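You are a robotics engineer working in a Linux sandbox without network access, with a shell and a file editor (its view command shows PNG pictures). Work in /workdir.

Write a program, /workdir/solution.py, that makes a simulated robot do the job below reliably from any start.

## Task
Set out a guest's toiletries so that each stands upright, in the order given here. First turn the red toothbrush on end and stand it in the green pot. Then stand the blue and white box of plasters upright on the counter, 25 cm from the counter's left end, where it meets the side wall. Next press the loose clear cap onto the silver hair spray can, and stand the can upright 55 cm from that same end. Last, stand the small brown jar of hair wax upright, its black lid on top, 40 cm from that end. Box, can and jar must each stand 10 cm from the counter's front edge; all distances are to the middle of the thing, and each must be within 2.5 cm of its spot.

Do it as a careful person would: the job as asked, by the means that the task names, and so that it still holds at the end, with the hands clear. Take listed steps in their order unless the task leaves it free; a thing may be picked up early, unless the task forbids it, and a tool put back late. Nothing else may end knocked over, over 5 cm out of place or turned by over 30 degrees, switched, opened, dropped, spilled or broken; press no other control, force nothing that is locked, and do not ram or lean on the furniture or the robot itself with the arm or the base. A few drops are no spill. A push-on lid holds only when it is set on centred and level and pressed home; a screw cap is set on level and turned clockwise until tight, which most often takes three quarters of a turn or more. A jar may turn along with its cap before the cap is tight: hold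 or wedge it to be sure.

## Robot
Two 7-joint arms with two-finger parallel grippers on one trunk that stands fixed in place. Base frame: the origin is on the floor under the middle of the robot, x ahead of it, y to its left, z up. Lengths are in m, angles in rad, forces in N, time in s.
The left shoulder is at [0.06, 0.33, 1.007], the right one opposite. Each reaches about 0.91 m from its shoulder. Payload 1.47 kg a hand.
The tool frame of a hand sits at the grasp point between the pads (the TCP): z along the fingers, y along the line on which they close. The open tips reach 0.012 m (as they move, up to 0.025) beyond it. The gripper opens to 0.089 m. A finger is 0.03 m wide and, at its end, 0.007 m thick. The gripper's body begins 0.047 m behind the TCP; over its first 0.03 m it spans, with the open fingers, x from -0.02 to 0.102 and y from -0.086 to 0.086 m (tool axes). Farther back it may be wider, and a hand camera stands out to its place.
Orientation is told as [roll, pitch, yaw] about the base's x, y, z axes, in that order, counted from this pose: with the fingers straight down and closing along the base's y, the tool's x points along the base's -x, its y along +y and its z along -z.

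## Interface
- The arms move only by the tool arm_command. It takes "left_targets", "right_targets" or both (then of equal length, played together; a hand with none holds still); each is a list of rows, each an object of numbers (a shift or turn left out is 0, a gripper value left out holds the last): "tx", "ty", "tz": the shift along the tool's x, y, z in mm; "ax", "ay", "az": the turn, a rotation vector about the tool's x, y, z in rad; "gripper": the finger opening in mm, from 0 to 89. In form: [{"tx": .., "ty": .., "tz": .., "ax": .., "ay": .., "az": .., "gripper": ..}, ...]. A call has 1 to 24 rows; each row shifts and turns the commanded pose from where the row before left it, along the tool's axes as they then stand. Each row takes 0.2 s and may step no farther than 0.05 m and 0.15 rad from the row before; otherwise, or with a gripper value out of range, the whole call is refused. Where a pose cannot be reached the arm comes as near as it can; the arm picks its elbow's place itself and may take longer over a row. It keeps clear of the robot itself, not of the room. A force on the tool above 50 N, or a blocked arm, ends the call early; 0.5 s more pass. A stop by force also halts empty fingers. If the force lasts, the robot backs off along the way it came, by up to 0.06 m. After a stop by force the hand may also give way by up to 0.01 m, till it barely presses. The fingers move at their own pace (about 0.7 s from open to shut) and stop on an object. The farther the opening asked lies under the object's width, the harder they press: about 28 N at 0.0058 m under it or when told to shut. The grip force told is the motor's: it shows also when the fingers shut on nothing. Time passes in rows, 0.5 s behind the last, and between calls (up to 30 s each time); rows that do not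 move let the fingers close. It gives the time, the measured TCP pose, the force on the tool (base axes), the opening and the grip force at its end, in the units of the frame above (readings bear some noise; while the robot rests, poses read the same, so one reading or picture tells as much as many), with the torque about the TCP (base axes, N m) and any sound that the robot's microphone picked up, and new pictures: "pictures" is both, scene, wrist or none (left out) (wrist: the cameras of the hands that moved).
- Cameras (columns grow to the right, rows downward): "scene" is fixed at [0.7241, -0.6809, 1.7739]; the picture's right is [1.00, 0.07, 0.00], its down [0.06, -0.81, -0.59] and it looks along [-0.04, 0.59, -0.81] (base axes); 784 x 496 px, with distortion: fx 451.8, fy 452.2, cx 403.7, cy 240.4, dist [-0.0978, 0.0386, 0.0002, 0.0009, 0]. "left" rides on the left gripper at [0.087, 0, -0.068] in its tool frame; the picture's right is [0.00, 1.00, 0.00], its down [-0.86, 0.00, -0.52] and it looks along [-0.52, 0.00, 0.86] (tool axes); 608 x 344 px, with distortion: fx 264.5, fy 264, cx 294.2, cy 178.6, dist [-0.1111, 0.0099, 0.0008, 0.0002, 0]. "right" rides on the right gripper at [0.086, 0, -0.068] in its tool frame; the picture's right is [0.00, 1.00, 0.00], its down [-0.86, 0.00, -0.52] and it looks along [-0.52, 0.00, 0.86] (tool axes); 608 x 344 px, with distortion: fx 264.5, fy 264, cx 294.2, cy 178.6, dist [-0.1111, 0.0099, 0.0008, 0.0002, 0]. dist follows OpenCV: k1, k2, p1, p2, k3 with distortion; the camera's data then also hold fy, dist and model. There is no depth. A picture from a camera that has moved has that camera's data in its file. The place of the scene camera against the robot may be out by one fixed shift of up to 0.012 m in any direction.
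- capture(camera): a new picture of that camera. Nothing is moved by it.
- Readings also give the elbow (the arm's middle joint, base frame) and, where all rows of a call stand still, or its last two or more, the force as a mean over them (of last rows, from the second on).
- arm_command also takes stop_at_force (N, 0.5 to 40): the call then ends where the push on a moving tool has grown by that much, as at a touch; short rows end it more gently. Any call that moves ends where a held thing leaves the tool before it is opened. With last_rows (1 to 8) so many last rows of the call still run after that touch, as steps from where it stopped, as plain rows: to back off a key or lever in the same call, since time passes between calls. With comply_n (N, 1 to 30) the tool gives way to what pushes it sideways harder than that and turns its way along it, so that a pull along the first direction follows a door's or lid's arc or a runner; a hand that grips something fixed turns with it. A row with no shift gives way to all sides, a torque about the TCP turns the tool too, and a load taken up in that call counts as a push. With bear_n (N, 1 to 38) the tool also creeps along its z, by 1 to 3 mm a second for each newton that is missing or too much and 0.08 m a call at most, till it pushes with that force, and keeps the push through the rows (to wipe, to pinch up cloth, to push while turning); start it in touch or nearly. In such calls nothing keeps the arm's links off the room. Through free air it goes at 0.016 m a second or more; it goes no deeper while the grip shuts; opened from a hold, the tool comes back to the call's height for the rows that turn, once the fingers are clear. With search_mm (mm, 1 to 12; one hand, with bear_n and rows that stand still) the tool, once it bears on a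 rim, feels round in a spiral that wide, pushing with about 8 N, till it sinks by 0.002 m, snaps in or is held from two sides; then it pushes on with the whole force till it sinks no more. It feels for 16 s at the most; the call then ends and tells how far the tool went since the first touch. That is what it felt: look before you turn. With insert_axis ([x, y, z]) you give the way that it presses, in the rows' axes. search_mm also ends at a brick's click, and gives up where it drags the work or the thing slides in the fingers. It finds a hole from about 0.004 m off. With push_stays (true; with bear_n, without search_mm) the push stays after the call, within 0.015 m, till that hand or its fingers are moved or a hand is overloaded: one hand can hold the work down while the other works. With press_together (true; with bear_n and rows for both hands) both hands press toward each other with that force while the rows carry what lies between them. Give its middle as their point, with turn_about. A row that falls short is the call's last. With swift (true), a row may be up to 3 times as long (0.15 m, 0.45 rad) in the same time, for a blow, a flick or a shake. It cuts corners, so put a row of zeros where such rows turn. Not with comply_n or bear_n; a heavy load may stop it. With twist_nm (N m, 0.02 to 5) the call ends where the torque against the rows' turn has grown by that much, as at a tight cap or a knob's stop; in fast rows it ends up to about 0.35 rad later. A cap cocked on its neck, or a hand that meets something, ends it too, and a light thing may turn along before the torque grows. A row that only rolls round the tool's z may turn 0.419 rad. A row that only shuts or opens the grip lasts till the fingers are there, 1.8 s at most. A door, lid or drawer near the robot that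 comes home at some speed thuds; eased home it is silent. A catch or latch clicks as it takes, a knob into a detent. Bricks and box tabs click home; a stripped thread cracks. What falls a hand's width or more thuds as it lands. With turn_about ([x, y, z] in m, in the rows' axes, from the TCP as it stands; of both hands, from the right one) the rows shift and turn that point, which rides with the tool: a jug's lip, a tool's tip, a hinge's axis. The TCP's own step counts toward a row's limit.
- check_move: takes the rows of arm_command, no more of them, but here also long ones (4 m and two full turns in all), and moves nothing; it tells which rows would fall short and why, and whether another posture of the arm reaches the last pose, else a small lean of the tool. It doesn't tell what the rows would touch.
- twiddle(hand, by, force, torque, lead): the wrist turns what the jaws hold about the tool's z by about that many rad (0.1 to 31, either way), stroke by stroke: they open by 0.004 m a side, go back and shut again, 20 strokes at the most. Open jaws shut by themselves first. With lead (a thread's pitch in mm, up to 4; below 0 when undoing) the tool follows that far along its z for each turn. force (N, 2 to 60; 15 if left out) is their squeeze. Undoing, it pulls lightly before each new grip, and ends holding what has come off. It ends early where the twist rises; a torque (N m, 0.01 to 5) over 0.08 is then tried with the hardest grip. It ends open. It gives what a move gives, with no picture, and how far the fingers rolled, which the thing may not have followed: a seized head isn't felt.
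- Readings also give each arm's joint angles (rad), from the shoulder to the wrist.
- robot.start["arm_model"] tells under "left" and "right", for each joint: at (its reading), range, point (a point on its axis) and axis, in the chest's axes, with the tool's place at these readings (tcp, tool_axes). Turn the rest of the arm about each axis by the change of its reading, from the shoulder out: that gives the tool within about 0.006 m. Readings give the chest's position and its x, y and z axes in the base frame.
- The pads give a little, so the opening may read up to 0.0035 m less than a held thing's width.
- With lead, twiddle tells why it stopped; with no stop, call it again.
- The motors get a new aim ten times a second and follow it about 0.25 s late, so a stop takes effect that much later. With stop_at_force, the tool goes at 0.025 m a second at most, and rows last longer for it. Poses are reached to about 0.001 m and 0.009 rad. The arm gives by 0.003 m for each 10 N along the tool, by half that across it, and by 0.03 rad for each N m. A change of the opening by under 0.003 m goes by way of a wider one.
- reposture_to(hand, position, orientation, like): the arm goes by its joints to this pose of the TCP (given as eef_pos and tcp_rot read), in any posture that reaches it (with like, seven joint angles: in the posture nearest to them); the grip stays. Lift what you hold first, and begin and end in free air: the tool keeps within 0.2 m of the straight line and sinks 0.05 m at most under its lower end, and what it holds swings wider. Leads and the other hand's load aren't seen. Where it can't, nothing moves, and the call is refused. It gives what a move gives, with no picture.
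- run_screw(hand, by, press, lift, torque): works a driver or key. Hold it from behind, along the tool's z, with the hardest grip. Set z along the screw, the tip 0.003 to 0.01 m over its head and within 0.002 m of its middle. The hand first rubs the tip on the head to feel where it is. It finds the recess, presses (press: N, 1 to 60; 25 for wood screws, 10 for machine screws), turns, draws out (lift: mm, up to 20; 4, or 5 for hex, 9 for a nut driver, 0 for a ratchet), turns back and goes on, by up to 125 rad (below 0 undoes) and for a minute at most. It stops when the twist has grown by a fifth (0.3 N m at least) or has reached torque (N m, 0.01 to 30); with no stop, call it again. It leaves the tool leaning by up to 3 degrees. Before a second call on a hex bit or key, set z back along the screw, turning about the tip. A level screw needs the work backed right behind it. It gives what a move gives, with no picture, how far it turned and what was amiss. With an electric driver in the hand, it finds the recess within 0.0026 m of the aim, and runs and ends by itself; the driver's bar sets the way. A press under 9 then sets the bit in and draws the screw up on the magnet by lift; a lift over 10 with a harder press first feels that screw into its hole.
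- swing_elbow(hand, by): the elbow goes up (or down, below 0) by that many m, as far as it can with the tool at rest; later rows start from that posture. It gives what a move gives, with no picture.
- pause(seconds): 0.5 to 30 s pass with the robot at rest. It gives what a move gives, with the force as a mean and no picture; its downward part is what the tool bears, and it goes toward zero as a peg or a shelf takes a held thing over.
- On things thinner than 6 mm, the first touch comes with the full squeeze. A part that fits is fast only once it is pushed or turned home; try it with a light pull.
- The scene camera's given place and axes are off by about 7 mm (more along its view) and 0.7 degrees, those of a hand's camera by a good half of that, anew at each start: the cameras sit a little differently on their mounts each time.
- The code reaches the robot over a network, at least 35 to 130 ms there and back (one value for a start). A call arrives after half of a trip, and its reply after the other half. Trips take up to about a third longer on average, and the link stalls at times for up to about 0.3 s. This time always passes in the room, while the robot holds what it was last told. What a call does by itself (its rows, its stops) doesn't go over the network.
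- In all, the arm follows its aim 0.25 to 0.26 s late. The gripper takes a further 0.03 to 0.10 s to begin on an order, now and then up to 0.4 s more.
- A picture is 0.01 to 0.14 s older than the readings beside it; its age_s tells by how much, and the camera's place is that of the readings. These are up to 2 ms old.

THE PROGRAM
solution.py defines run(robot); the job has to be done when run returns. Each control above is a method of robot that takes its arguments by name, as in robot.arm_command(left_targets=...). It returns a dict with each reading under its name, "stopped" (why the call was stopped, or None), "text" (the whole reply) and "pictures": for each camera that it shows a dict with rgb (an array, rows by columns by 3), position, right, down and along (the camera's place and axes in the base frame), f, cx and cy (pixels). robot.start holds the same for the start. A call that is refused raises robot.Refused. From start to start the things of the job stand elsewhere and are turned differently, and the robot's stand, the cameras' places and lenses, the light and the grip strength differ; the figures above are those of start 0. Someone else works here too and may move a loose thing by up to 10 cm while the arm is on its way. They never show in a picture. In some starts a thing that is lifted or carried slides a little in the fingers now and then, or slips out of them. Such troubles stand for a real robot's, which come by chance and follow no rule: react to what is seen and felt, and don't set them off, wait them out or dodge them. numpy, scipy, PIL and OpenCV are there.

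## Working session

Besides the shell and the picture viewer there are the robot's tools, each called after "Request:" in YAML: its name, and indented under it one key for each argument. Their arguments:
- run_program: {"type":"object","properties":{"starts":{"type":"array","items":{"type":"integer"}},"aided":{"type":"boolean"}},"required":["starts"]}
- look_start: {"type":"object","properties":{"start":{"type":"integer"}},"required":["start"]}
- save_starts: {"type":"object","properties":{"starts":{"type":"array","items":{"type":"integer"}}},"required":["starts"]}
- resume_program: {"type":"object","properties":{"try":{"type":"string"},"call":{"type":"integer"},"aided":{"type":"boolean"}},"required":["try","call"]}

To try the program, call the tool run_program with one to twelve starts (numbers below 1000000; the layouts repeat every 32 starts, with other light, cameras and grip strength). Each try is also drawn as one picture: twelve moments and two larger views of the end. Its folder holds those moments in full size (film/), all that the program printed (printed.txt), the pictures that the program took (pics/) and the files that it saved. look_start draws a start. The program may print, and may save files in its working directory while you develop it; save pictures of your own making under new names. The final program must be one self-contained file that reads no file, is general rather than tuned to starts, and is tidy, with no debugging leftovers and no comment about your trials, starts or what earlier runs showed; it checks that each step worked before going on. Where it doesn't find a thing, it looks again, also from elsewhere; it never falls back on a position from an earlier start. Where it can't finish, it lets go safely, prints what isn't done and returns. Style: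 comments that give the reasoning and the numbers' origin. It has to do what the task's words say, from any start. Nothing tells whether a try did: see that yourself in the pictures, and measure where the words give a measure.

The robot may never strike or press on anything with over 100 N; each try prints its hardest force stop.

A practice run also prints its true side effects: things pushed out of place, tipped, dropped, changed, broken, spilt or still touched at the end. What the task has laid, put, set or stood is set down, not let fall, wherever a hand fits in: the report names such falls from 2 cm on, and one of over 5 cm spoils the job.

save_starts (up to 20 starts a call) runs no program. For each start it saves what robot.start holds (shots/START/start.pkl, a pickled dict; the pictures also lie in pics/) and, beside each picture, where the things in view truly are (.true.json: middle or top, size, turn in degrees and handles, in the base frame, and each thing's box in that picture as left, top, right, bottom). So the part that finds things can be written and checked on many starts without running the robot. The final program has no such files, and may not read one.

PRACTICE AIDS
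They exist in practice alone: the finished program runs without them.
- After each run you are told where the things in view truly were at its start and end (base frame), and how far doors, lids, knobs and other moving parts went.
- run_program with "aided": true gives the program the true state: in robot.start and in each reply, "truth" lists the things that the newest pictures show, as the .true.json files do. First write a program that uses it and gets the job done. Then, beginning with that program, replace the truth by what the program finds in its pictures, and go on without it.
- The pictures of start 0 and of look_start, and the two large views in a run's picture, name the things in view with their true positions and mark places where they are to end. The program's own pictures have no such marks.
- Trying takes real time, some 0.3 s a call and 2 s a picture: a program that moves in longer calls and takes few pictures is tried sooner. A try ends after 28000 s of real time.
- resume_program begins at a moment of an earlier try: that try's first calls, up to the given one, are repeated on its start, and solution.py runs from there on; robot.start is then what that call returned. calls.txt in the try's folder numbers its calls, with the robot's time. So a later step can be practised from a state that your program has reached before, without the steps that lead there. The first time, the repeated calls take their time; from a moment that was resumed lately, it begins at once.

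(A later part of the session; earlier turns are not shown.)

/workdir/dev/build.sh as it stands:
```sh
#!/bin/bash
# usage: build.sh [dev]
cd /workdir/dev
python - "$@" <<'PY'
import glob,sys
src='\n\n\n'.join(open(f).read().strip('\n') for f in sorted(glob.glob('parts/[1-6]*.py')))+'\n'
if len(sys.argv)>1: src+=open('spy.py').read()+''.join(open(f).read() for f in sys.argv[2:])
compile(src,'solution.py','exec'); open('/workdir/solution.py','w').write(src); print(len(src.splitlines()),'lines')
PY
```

```bash
cd /workdir/dev; cat parts/60_job.py
```

```text
# ---------------------------------------------------------------------------
# The job
# ---------------------------------------------------------------------------

ATTEMPTS = 10       # for each step
ON_SPOT = 0.018     # of the task's 0.025, the rest is left for the cameras' error
TOUCH = 2.5         # well over the force reading's noise of 0.5
PRESS = 16          # the cap snaps on at 10 to 13; from about 17 on, the pads slide on it


@dataclass
class Goal:
    """Where a held thing is to go. poses(held) gives the hand's end poses and their costs."""
    place: np.ndarray
    poses: object
    rise: float = LIFT      # the way ends this far above, and the rest is felt for
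    into: tuple = ()        # the thing that it goes into or onto


class NoWay(Trouble):
    def __init__(self, name, goal):
        super().__init__(f"neither hand can bring the {name} to its place")
        self.name, self.goal = name, goal


class Job:
    def __init__(self, robot):
        self.world = World(robot)
        self.things = self.world.things
        self.cap_holds = False

    # --- Goals -------------------------------------------------------------

    def spot(self, name):
        return self.world.counter.place(FROM_EDGE, FROM_WALL[name])

    def onto_spot(self, name):
        """The task's spot or, if something stands close by, a place as near to it as may be."""
        shifts = np.vstack([[0, 0], 0.013 * turn(2, np.arange(8) * np.pi / 4)[:, :2, 0]])

        def poses(held):
            ends = holding_poses(held, self.spot(name) + shifts)
            cost = np.repeat(300 * np.hypot(*shifts.T), len(HEADINGS))
            # The box looks best with its face to the front.
            return ends, cost + (name == "box") * 0.5 * np.abs(np.cos(ends[:, HEADING] - self.world.counter.yaw))
        return Goal(self.spot(name), poses)

    def aside(self, name, near=None, away=(), lay=False):
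        """A place with room all round, off the task's spots and well away from some other
        places, as near as may be to where the thing is or to a given place."""
        from_edge, from_wall = lattice(np.arange(0.08, 0.27, 0.03), np.arange(0.12, 1.05, 0.03)).T
        beside_sink = (from_edge < 0.18) | (from_wall < 0.55)
        places = self.world.counter.place(from_edge[beside_sink], from_wall[beside_sink])
        taken = [thing.centre[:2] for other, thing in self.things.items() if other != name]
        taken += [self.spot(other) for other in FROM_WALL]
        wanted = [0.16 if "brush" in (name, other) else 0.11 for other in self.things if other != name]
        wanted += [0.11] * len(FROM_WALL) + [0.2] * len(away)
        lack = np.clip(wanted - np.linalg.norm(places[:, None] - [*taken, *away], axis=2), 0, None)
        if near is None:
            near = self.holder(name).pose[:2] if self.holder(name) else self.things[name].centre[:2]
        cost = 5 * np.linalg.norm(places - near, axis=1) + 60 * lack.max(1)
        best = np.argsort(cost)[:8]

        def poses(held):
            leans = (-np.pi / 2, np.pi / 2) if lay or name == "brush" else (0,)
            ends = np.vstack([holding_poses(held, places[best], lean=lean) for lean in leans])
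            return ends, np.tile(np.repeat(cost[best], len(HEADINGS)), len(leans)) + np.abs(ends[:, TILT])
        return Goal(places[best[0]], poses)

    def into_pot(self):
        """Let go upright, the brush would fall against the rim and its foot skid across the pot.
        So it is set in leaning by 0.17 rad, which brings it within 3 mm of the rim."""
        def poses(held):
            ends = []
            for lean in (-0.17, 0.17):
                leaning = holding_poses(held, self.things["pot"].centre[:2], COUNTER_Z + POT_FLOOR, lean)
                # Its foot stands 7 mm off the pot's middle, and its own middle 16 mm farther out.
                leaning[:, :2] += 0.023 * unit((tool_axes(leaning) @ held.up)[:, :2])
                ends.append(leaning)
            ends = np.vstack(ends)
            return ends, np.abs(ends[:, TILT])
        # Its foot passes 25 mm over the rim, which allows for a slide in the fingers.
        return Goal(self.things["pot"].centre[:2], poses, 2 * HALF["pot"][2] - POT_FLOOR + 0.025, ("pot",))

    def onto_can(self):
        def poses(held):
            ends = holding_poses(held, self.things["can"].centre[:2], COUNTER_Z + CAP_SEAT)
            return ends, np.zeros(len(ends))
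        return Goal(self.things["can"].centre[:2], poses, 2 * HALF["can"][2] - CAP_SEAT + 0.025, ("can",))

    # --- Taking hold -------------------------------------------------------

    def holder(self, name):
        return next((hand for hand in self.world.hands if hand.held and hand.held.name == name), None)

    def plan_pick(self, hand, name, goal, without):
        """The best grasp from which the thing can go on to its goal, and the route to above it."""
        thing, world = self.things[name], self.world
        grasps = grasps_of(thing, goal.into)
        gap = grasps[0].opening
        poses = np.array([grasp.pose for grasp in grasps])
        top = thing.centre[2] + thing.depth()
        rise = np.maximum(0.05, top + HOVER + lowest_tip(poses[:, TILT], gap) - poses[:, Z])
        descent = subdivide(np.stack([raised(poses, rise), poses], 1), 0.02, 1)
        cost = tightness(world.scene(hand, without, near=(name,)).hand_clearance(descent, gap), begins_tight=False)
        cost += [grasp.cost for grasp in grasps]
        ways = plan_travel(world.scene(hand, without), hand, raised(poses, rise), cost, gap, poses[:, None])
        best, tried = (np.inf, None, None), set()
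        for total, i, route, joints in ways:
            kind = tuple(np.round(poses[i, HEADING:] * [1, 20, 20]))     # like grasps fare alike
            if kind in tried:
                continue
            tried.add(kind)
            grasp = replace(grasps[i], pose=raised(route[-1], -rise[i]))
            carry = plan_carry(world.scene(hand, (name, *without), reserve=True), hand, joints, grasp.pose,
                               grasp.held, grasp.width, *goal.poses(grasp.held), goal.rise, goal.into)
            if carry and total + carry[0] < best[0]:
                best = total + carry[0], grasp, route
            if len(tried) >= (4 if best[1] else 24):
                break
        return best[1:]

    def expect(self, thing, within):
        """Raise unless a thing was seen where it was, and that close."""
        if thing.name in self.world.missing:
            raise Trouble(f"the {thing.name} is not where it was")
        now = self.things[thing.name]
        if np.linalg.norm(now.centre - thing.centre) > within or np.trace(now.axes.T @ thing.axes) < 2.9:
            raise Trouble(f"the {thing.name} has moved")
        return now

    def choose(self, name, goal, without=()):
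        """Hand, grasp and route to take a thing to its goal, were some others not there; or None."""
        # The hand on whose side the thing and its goal lie gets the first try.
        for hand in self.world.hands[::1 if self.things[name].centre[Y] + goal.place[Y] > -0.1 else -1]:
            self.world.stand_by(self.world.other(hand))
            if hand.twisted:
                self.world.overhead(hand, np.clip(hand.pose[Y], -0.34, 0.2))
            grasp, route = self.plan_pick(hand, name, goal, without)
            if grasp:
                return hand, grasp, route
        return None

    def make_way(self, name, goal):
        """No hand can take a thing to its goal: move it or a neighbour aside, or bring the two closer."""
        if name == "brush":
            goal = self.aside(name)
            if self.choose(name, goal):
                return self.put(name, goal)
        ends = np.array([self.things[name].centre[:2], goal.place])
        for other in [other for other in self.things if other not in (name, "brush", "pot", *goal.into)]:
            close = np.linalg.norm(ends - self.things[other].centre[:2], axis=1).min() < 0.2
            if close and self.choose(name, goal, without=(other,)):
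                return self.put(other, self.aside(other, away=ends))
        if np.linalg.norm(ends[0] - ends[1]) > 0.2 or "can" not in goal.into:
            return self.put(name, self.aside(name, near=goal.place))
        return self.put("can", self.aside("can", near=self.spot("can"), away=ends[1:]))

    def pick(self, name, goal):
        self.empty_hands()
        world, thing = self.world, self.things[name]
        choice = self.choose(name, goal)
        if choice is None:
            raise NoWay(name, goal)
        hand, grasp, route = choice

        hand.grip(grasp.opening)
        known = dict(self.things)
        if route[-2, Z] > route[-1, Z] + 0.04:
            self.go(hand, route[1:-1])
            world.look(hand)
            for other in known.values():
                self.expect(other, 0.02)
            route = route[-2:]
        self.go(hand, route[1:])
        world.look(hand, name)
        for other in known.values():
            self.expect(other, 0.02)

        # The grasp follows what the close look tells.
        now = self.things[name]
        swing = now.axes @ thing.axes.T
        pose = grasp.pose.copy()
        pose[:3] = now.centre + swing @ (pose[:3] - thing.centre)
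        pose[HEADING] += np.arctan2(swing[1, 0], swing[0, 0])
        hover = raised(pose, hand.pose[Z] - pose[Z])
        self.go(hand, [hover])
        try:
            self.close_on(hand, now, pose, grasp)
        except Trouble:
            hand.grip(grasp.opening)
            hand.move([hover], 0.02)
            raise
        return hand

    def close_on(self, hand, thing, pose, grasp):
        if hand.feel(raised(pose, 0.003), 4, 0.01):
            self.world.missing.add(thing.name)
            raise Trouble(f"the hand met something on its way down to the {thing.name}")
        self.world.track(self.world.view(hand), thing.name)
        self.expect(thing, 0.008)
        if thing.name == "brush":
            # It lies so low that the tips have to feel for the counter and stay just off it.
            hand.grip(grasp.width + 0.007)
            hand.feel(raised(pose, -0.008), 2, 0.002)
            hand.move([raised(hand.pose, 0.0007)])
        else:
            hand.move([pose])
        hand.grip(0)
        # The pads give by up to 3.5 mm.
        if not max(grasp.width - 0.007, 0.003) < hand.gap < grasp.width + 0.008:
            self.world.missing.add(thing.name)
            raise Trouble(f"the fingers missed the {thing.name}")
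        held = grasp.held.moved(pose[:3], tool_axes(pose)).seen_from(*hand.measured())
        held.centre[1] = grasp.held.centre[1]       # the fingers centre it
        hand.held, hand.width = held, hand.gap
        del self.things[thing.name]

    # --- Carrying and setting down -----------------------------------------

    def go(self, hand, route, *steps, **options):
        stopped = hand.move(route, *steps, **options)
        self.check_hold(hand)
        if stopped:
            raise Trouble(f"the {hand.side} arm was stopped: {stopped}")

    def check_hold(self, hand):
        """Raise if the fingers have closed up, as the held thing is gone then."""
        if hand.held and hand.gap < 0.6 * hand.width:
            name = hand.held.name
            self.let_go(hand)
            self.world.missing.add(name)
            raise Trouble(f"the {name} slipped out of the fingers")

    def carry(self, hand, goal):
        """Bring the held thing over its goal, allowing for slides in the fingers and for things
        that were moved meanwhile. Returns the end pose, which then lies straight below."""
        world = self.world
        for _ in range(5):
            world.stand_by(world.other(hand))
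            plan = plan_carry(world.scene(hand), hand, hand.joints, hand.pose, hand.held, hand.width,
                              *goal.poses(hand.held), goal.rise, goal.into)
            if plan is None:
                raise Trouble(f"no way to carry the {hand.held.name}")
            _, route, end = plan
            chosen = np.argmin(np.abs(wrap(goal.poses(hand.held)[0] - end)).sum(1))
            known = dict(self.things)
            self.go(hand, route[1:2], 0.015)
            self.go(hand, route[2:-1], 0.02, 0.1)
            # A thing that has slid down in the fingers meets what is under it early.
            if hand.feel(route[-1], 6, 0.02):
                self.go(hand, [raised(hand.pose, LIFT)], 0.015)
            self.check_hold(hand)
            views = world.look(hand, *goal.into)
            if world.missing.intersection(goal.into):
                raise Trouble(f"the {goal.into[0]} is not where it was")
            if goal.into:
                # The hand's own camera sees the cap well, but the thin brush only edge on.
                hand.held = fit_in_hand(views[:1 + (hand.held.name == "brush")], hand.held, hand.measured())
            change = wrap(goal.poses(hand.held)[0][chosen] - end)
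            shifted = max(np.linalg.norm(self.things[name].centre - known[name].centre) for name in known)
            if np.linalg.norm(change[:2]) < 0.008 and abs(change[TILT]) < 0.06 and shifted < 0.015:
                end = end + change
                self.go(hand, [raised(end, hand.pose[Z] - end[Z])], 0.003, 0.03)
                return end
        raise Trouble(f"the {hand.held.name} does not come to rest over its place")

    def let_go(self, hand):
        """Open the fingers and draw back. The thing is taken to be where it was held."""
        thing = hand.held.moved(*hand.measured())
        hand.grip(hand.width + 0.025)
        hand.held = None
        self.things[thing.name] = thing
        self.world.slant.pop(thing.name, None)
        return thing

    def set_down(self, hand, end, goal):
        """Lower the held thing until it rests, let go, and withdraw."""
        touched = hand.feel(raised(end, -0.03), TOUCH)
        self.check_hold(hand)
        for name in goal.into:
            # The last chance to see that it was moved meanwhile.
            centre = self.things[name].centre
            self.world.track(self.world.view(self.world.other(hand)), name)
            touched &= name not in self.world.missing and np.linalg.norm(self.things[name].centre - centre) < 0.015
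        if not touched or hand.pose[Z] > end[Z] + 0.03:
            hand.move([raised(end, goal.rise)], 0.015)
            raise Trouble(f"the {hand.held.name} did not come down on its place")
        away = withdrawn(hand.pose, hand.held)
        thing = self.let_go(hand)
        self.go(hand, [away], 0.02)
        return thing

    def put(self, name, goal):
        """Move a thing to a goal on the counter, and see that it rests there."""
        hand = self.holder(name) or self.pick(name, goal)
        thing = self.set_down(hand, self.carry(hand, goal), goal)
        self.things[name] = settled(thing)
        self.world.look(hand, name)

    # --- The steps ---------------------------------------------------------

    def pot_brush(self):
        goal = self.into_pot()
        hand = self.holder("brush") or self.pick("brush", goal)
        self.set_down(hand, self.carry(hand, goal), goal)
        self.see_into_pot(hand)

    def see_into_pot(self, hand):
        """The red handle in the pot shows only from above."""
        world, pot = self.world, self.things["pot"].centre
        world.stand_by(world.other(hand))
        world.overhead(hand, pot[1], world.counter.measure(pot)[0])
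        view = world.view(hand)
        world.track(view, "pot")
        world.find([view], ["brush"])

    def stand(self, name, spot):
        for other in [name for name in ("can", "capped", "cap", "jar", "box") if name in self.things]:
            there = standing(name, self.spot(spot)).distance(self.things[other].balls()[:, :3].T)
            if other != name and not self.holder(name) and (there - self.things[other].balls()[:, 3]).min() < -0.004:
                self.put(other, self.aside(other))
        if name in self.things and self.things[name].up[2] < -0.7:
            self.put(name, self.aside(name, lay=True))      # no hand turns it over in one go
        else:
            self.put(name, self.onto_spot(spot))

    def cap_can(self):
        for name in ("can", "cap", "capped"):
            if name in self.things and not self.things[name].upright:
                return self.put(name, self.aside(name, lay=self.things[name].up[2] < -0.7))
        if "capped" in self.things:
            # The cap has come down on the can, or the can has fallen, so it may be loose.
            return self.press_home(self.pick("capped", self.onto_spot("can")))
        goal = self.onto_can()
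        hand = self.holder("cap") or self.pick("cap", goal)
        end = self.carry(hand, goal)
        touched = hand.feel(raised(end, -0.025), 3)
        self.check_hold(hand)
        # The cap first meets the can 2 mm above its seat. Far higher up, it is on the dome or the button.
        if not touched or hand.pose[Z] > end[Z] + 0.015:
            closed = touched and abs(hand.pose[Z] - end[Z] - (goal.rise - 0.025)) < 0.008
            self.go(hand, [raised(end, goal.rise)], 0.01)
            if closed:
                # A cap that has fallen looks the same either way up; this one has its closed end down.
                hand.held = replace(hand.held, axes=hand.held.axes @ turn(1, np.pi))
                self.put("cap", self.aside("cap", lay=True))
            raise Trouble("the cap did not go onto the can")
        tool = hand.measured()
        hand.held = standing("capped", hand.held.moved(*tool).centre).seen_from(*tool)
        del self.things["can"]
        return self.press_home(hand)

    def press_home(self, hand):
        """Press the cap down and try it: it is home if the can's weight of 1.6 N comes up with it."""
        can = standing("can", hand.held.moved(*hand.measured()).centre)
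        hand.feel(raised(hand.pose, -0.022), PRESS, 0.001)
        self.check_hold(hand)
        position, axes = hand.measured()
        hand.held = standing("capped", can.centre).seen_from(position, axes)
        self.go(hand, [raised(hand.pose, position[Z] + LIFT - hand.pose[Z])], 0.005)
        self.cap_holds = hand.load() > 0.9
        if not self.cap_holds:
            cap = standing("cap", can.centre).moved(CAP_SEAT * UP, np.eye(3))
            hand.held, self.things["can"] = cap.seen_from(position, axes), can
            self.go(hand, [raised(hand.pose, self.onto_can().rise - LIFT)], 0.01)
            raise Trouble("the cap does not hold on the can")

    def stands(self, name, spot):
        thing = self.things.get(name)
        return (thing is not None and thing.upright and name not in self.world.missing
                and np.linalg.norm(thing.centre[:2] - self.spot(spot)) < ON_SPOT)

    def steps_left(self):
        steps = [("stand the toothbrush in the pot", self.world.potted, self.pot_brush),
                 ("stand the box on its spot", self.stands("box", "box"), lambda: self.stand("box", "box")),
                 ("press the cap onto the can", self.cap_holds, self.cap_can),
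                 ("stand the can on its spot", self.stands("capped", "can"), lambda: self.stand("capped", "can")),
                 ("stand the jar on its spot", self.stands("jar", "jar"), lambda: self.stand("jar", "jar"))]
        return [(what, action) for what, done, action in steps if not done]

    def empty_hands(self):
        """Put down whatever is held: close by if there is a way, else straight below."""
        for hand in self.world.hands:
            try:
                if hand.held:
                    self.put(hand.held.name, self.aside(hand.held.name))
            except Trouble:
                if hand.held:
                    hand.feel(raised(hand.pose, COUNTER_Z - hand.pose[Z]), TOUCH)
                    self.world.missing.add(self.let_go(hand).name)
                    hand.move([raised(hand.pose, 0.06)], 0.02)

    def last_look(self):
        """With both hands clear above the counter, check everything once more."""
        world, (left, right) = self.world, self.world.hands
        self.see_into_pot(right)
        world.stand_by(right)
        world.overhead(left, self.spot("jar")[1])
        view = world.view(left)
        world.missing |= {"box", "capped", "jar"} - world.track(view)

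    def run(self):
        world, attempts = self.world, {}
        world.survey()
        checked = False
        while True:
            if world.missing:
                self.empty_hands()
                self.cap_holds &= "capped" not in world.missing
                world.find_missing()
            steps = self.steps_left()
            if checked and not steps:
                return
            what, action = steps[0] if steps else ("check the result", self.last_look)
            attempts[what] = attempts.get(what, 0) + 1
            if attempts[what] > ATTEMPTS:
                raise Stuck(f"too many attempts to {what}")
            try:
                try:
                    action()
                except NoWay as blocked:
                    self.make_way(blocked.name, blocked.goal)
            except Trouble as trouble:
                print(f"Starting anew, as {trouble}.")
                # What fails twice with one grasp is tried with a fresh one.
                if attempts[what] % 2 == 0:
                    self.empty_hands()
            checked = not steps and not world.missing


def run(robot):
    job = Job(robot)
    try:
        job.run()
        print("Done: the toothbrush stands in the pot, and box, capped can and jar stand on their spots.")
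    except (Stuck, robot.Refused) as reason:
        job.empty_hands()
        print(f"Stopped: {reason}. Not done: {'; '.join(what for what, _ in job.steps_left())}.")
```

```bash
cd /workdir/dev; cat spy.py hook_drop.py; ./build.sh dev
```

```text
# ======================= dev wrapper =======================
import time, pickle, os, sys, traceback
NAMES={'brush':'toothbrush','pot':'toothbrush pot','box':'box of plasters','can':'hair spray can','cap':'hair spray cap','jar':'hair wax tin'}
LOG=None; SPY=None
def log(*a):
    print(f'[{SPY.n:3d} {SPY.state["t"]:6.1f}]',*a,file=LOG,flush=True)
class Spy:
    def __init__(s,robot):
        s._r=robot; s.start=robot.start; s.Refused=robot.Refused; s.T={}; s.log=[]; s.state=dict(robot.start); s.note=''; s.n=0; s.job=None; s.events=[]
    def _take(s,rep):
        s.state.update({k:v for k,v in rep.items() if k not in('pictures','truth','arm_model')})
        for t in rep.get('truth') or []:
            if 'centre' not in t and t['name']=='toothbrush pot': t=dict(t,centre=[t['top'][0],t['top'][1],0.866])
            o=s.T.get(t['name'])
            if o and 'centre' in t and t['name'] in NAMES.values() and np.linalg.norm(np.subtract(o['centre'],t['centre']))>0.004:
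                d=[np.linalg.norm(np.subtract(s.state[h+'_eef_pos'],t['centre'])) for h in('left','right')]
                if min(d)>0.16: log(f"  !! {t['name']} moved {o['centre']} -> {t['centre']} tilt {t.get('tilt')} yaw {o.get('yaw')}->{t.get('yaw')} hands {np.round(d,2)}")
            s.T[t['name']]=t
        for c,p in (rep.get('pictures') or {}).items():
            if c=='scene': continue
            p=dict(p); p['png']=cv2.imencode('.png',p.pop('rgb'))[1]
            e=dict(cam=c,pic=p,state=dict(s.state),truth=dict(s.T),fresh=[t['name'] for t in rep.get('truth') or []],note=s.note,n=s.n)
            if s.job:
                w=s.job.world; pk=lambda t:t and (t.name,t.centre.copy(),t.axes.copy())
                e.update(things=[pk(t) for t in w.things.values()],held={h.side:pk(h.held) for h in w.hands},mounts={h.side:h.mount for h in w.hands},counter=w.counter and (w.counter.corner,w.counter.yaw),balls={h.side:h.balls() for h in w.hands})
            s.log.append(e)
        if s.job and s.job.world.counter and 'short counter' in s.T:
            P,A,_=s.job.world.hands[0].arm.forward(np.array([s.state['left_joint angles']])); a=A[0,3,1]; cl=s.T['short counter']['top'][1]+.31-(P[0,3,1]+.11*a+.048*np.sqrt(1-a*a))
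            if cl<.02 and s.n>4: log(f'  !! elbow {cl:.3f}',r2(s.state['left_joint angles']))
        if 'leant' in rep['text']: log('  !! leant',[l for l in rep['text'].splitlines() if 'leant' in l])
        if rep.get('stopped') and 'as much as was asked' not in rep['stopped']: log('  !! stop:',rep['stopped'])
        for l in rep['text'].splitlines():
            if l.startswith('heard'): log('  ',l)
    def __getattr__(s,n):
        f=getattr(s._r,n)
        def g(**k):
            rep=f(**k); s.n+=1; s._take(rep); return rep
        return g
def mm(v): return np.round(np.asarray(v)*1000,1).tolist()
def r2(v): return np.round(np.asarray(v,float),2).tolist()
def err(th):
    t=SPY.T.get(NAMES.get('can' if th.name=='capped' else th.name))
    if not t: return ''
    return f"err {mm(th.centre-t['centre'])} tilt {t.get('tilt')} yaw {t.get('yaw')}"
def desc(th): return f"{th.name} {mm(th.centre)} up {r2(th.up)} x {r2(th.axes[:,0])} {err(th)}"
def wrap_fn(owner,name,after=None,before=None):
    f=owner[name] if isinstance(owner,dict) else getattr(owner,name)
    def g(*a,**k):
        if before: before(*a,**k)
        t0=time.process_time(); r=f(*a,**k)
        if after: after(r,time.process_time()-t0,*a,**k)
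        return r
    if isinstance(owner,dict): owner[name]=g
    else: setattr(owner,name,g)
G=globals()
wrap_fn(G,'fit_on_counter',lambda r,t,v,th,pl,*a:log(f'      fit n={len(pl)} v={len(v)} d={np.linalg.norm(v[-1].position-r[0].centre):.2f} s={r[1]:.2f}',desc(r[0])))
wrap_fn(G,'fit_in_pot',lambda r,t,v,pot:log(f'      inpot s={r[1]:.2f}',desc(r[0])))
wrap_fn(G,'fit_in_hand',lambda r,t,v,held,tool:log(f'    inhand {held.name} shift {mm(r.centre-held.centre)} turn {np.arcsin(np.cross(held.up,r.up)[1]):.3f} | old {err(held.moved(*tool))} | new {err(r.moved(*tool))}'))
wrap_fn(G,'calibrated',lambda r,t,v:log('   calib',mm(r[0]),round(r[1],2)))
wrap_fn(G,'find_counter',lambda r,t,v:log('   counter',mm(r[0].corner),round(r[0].yaw,4),round(r[1],2),'true',SPY.T.get('short counter') and mm(np.add(SPY.T['short counter']['top'][:2],[-.385,.31]))))
wrap_fn(World,'view',None,lambda w,h,*a:log('    view',h.side,len(SPY.log),r2(h.pose)))
wrap_fn(World,'find_missing',None,lambda w:w.missing and (log('!! find missing',w.missing),SPY.events.append('missing '+','.join(w.missing))))
wrap_fn(World,'travel',lambda r,t,w,h,*a:r or log('!! no travel',h.side))
wrap_fn(Job,'plan_pick',lambda r,t,j,h,n,g,w:log('plan_pick',h.side,n,r[0] and r2(r[0].pose),f'{t:.1f}s'))
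wrap_fn(Job,'close_on',lambda r,t,j,h,*a:log('  holding',h.held.name,round(h.gap,4),err(h.held.moved(*h.measured()))))
wrap_fn(Job,'carry',lambda r,t,j,h,*a:log('  carried to',r2(r),round(h.gap,4),f'{t:.1f}s',h.held.name,err(h.held.moved(*h.measured()))))
wrap_fn(Job,'let_go',lambda r,t,j,h,*a:log('  let go',desc(r)))
wrap_fn(Hand,'feel',lambda r,t,h,p,f,*a:log('   feel',f,r,'short of aim',mm(h.measured()[0]-p[:3]),'F',h.read('force').tolist(),'gap',round(h.gap,4)))
_st=Hand.straighten
def _s(h):
    q,n,p=h.joints,SPY.n,h.pose; _st(h)
    if SPY.n>n: log('  straightened',h.side,r2(q),'->',r2(h.joints),mm(h.pose-p))
Hand.straighten=_s
wrap_fn(Hand,'load',lambda r,t,h,*a:log('   load',r))
wrap_fn(Job,'make_way',None,lambda j,n,g:(log('!! make way',n),SPY.events.append('make way '+n)))
_ti=Trouble.__init__
def _t(self,m): log('!! TROUBLE',m); _ti(self,m)
Trouble.__init__=_t
_ji=Job.__init__
def _j(self,r): _ji(self,r); SPY.job=self
Job.__init__=_j
_run=run
def run(robot):
    global LOG,SPY
    LOG=open('log.txt','w'); SPY=Spy(robot); SPY._take(robot.start)
    try: _run(SPY)
    except Exception: traceback.print_exc(file=LOG); print(traceback.format_exc()[-600:])
    finally:
        if SPY.events: print(SPY.events)
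        if SPY.job and SPY.job.world.counter:
            for t in SPY.job.things.values(): log('END',desc(t))
        pickle.dump(SPY.log,open('log.pkl','wb')); LOG.close()

PLAN={0.3619: ('cap', 'top', 0, 0), 0.3655: ('cap', 'frac', 0.8, 0), 0.3588: ('cap', 'frac', 0.6, 0), 0.3305: ('brush', 'frac', 0.8, 0), 0.303: ('brush', 'top', 0, 0), 0.3675: ('box', 'tip', 0.05, 0.7), 0.3865: ('jar', 'tip', 0.05, 1.0), 0.3531: ('capped', 'tip', 0.03, 0.4), 0.3443: ('cap', 'tip', 0.05, 1.2), 0.3838: ('cap', 'frac', 0.9, 0), 0.3279: ('brush', 'frac', 0.6, 0), 0.3389: ('box', 'tip', 0.08, 0.4)}
_carry=Job.carry; _done=[]
def carry(j,hand,goal):
    sc=PLAN.get(round(float(SPY.start['left_eef_pos'][0]),4))
    if not sc or _done or hand.held.name!=sc[0]: return _carry(j,hand,goal)
    _done.append(1); w=j.world; w.stand_by(w.other(hand))
    _,route,end=plan_carry(w.scene(hand),hand,hand.joints,hand.pose,hand.held,hand.width,*goal.poses(hand.held),goal.rise,goal.into)
    path=subdivide(route,.02,.1)
    if sc[1]=='top': hand.move(path[1:],.03)
    elif sc[1]=='frac': hand.move(path[1:int(len(path)*sc[2])],.03)
    else:
        hand.move(path[1:],.03); p=raised(hand.pose,sc[2]+.03); q=p.copy(); q[TILT]+=sc[3]*(1 if p[TILT]<.1 else -1); hand.move([p,q])
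    log('!! FORCED DROP',sc,r2(hand.pose)); print('forced',sc)
    hand.grip(hand.width+.02); hand.load()
    if sc[1]=='top': hand.move([raised(hand.pose,.04)])
    hand.grip(0); j.check_hold(hand); log('!! still held'); return _carry(j,hand,goal)
Job.carry=carry
1946 lines
```

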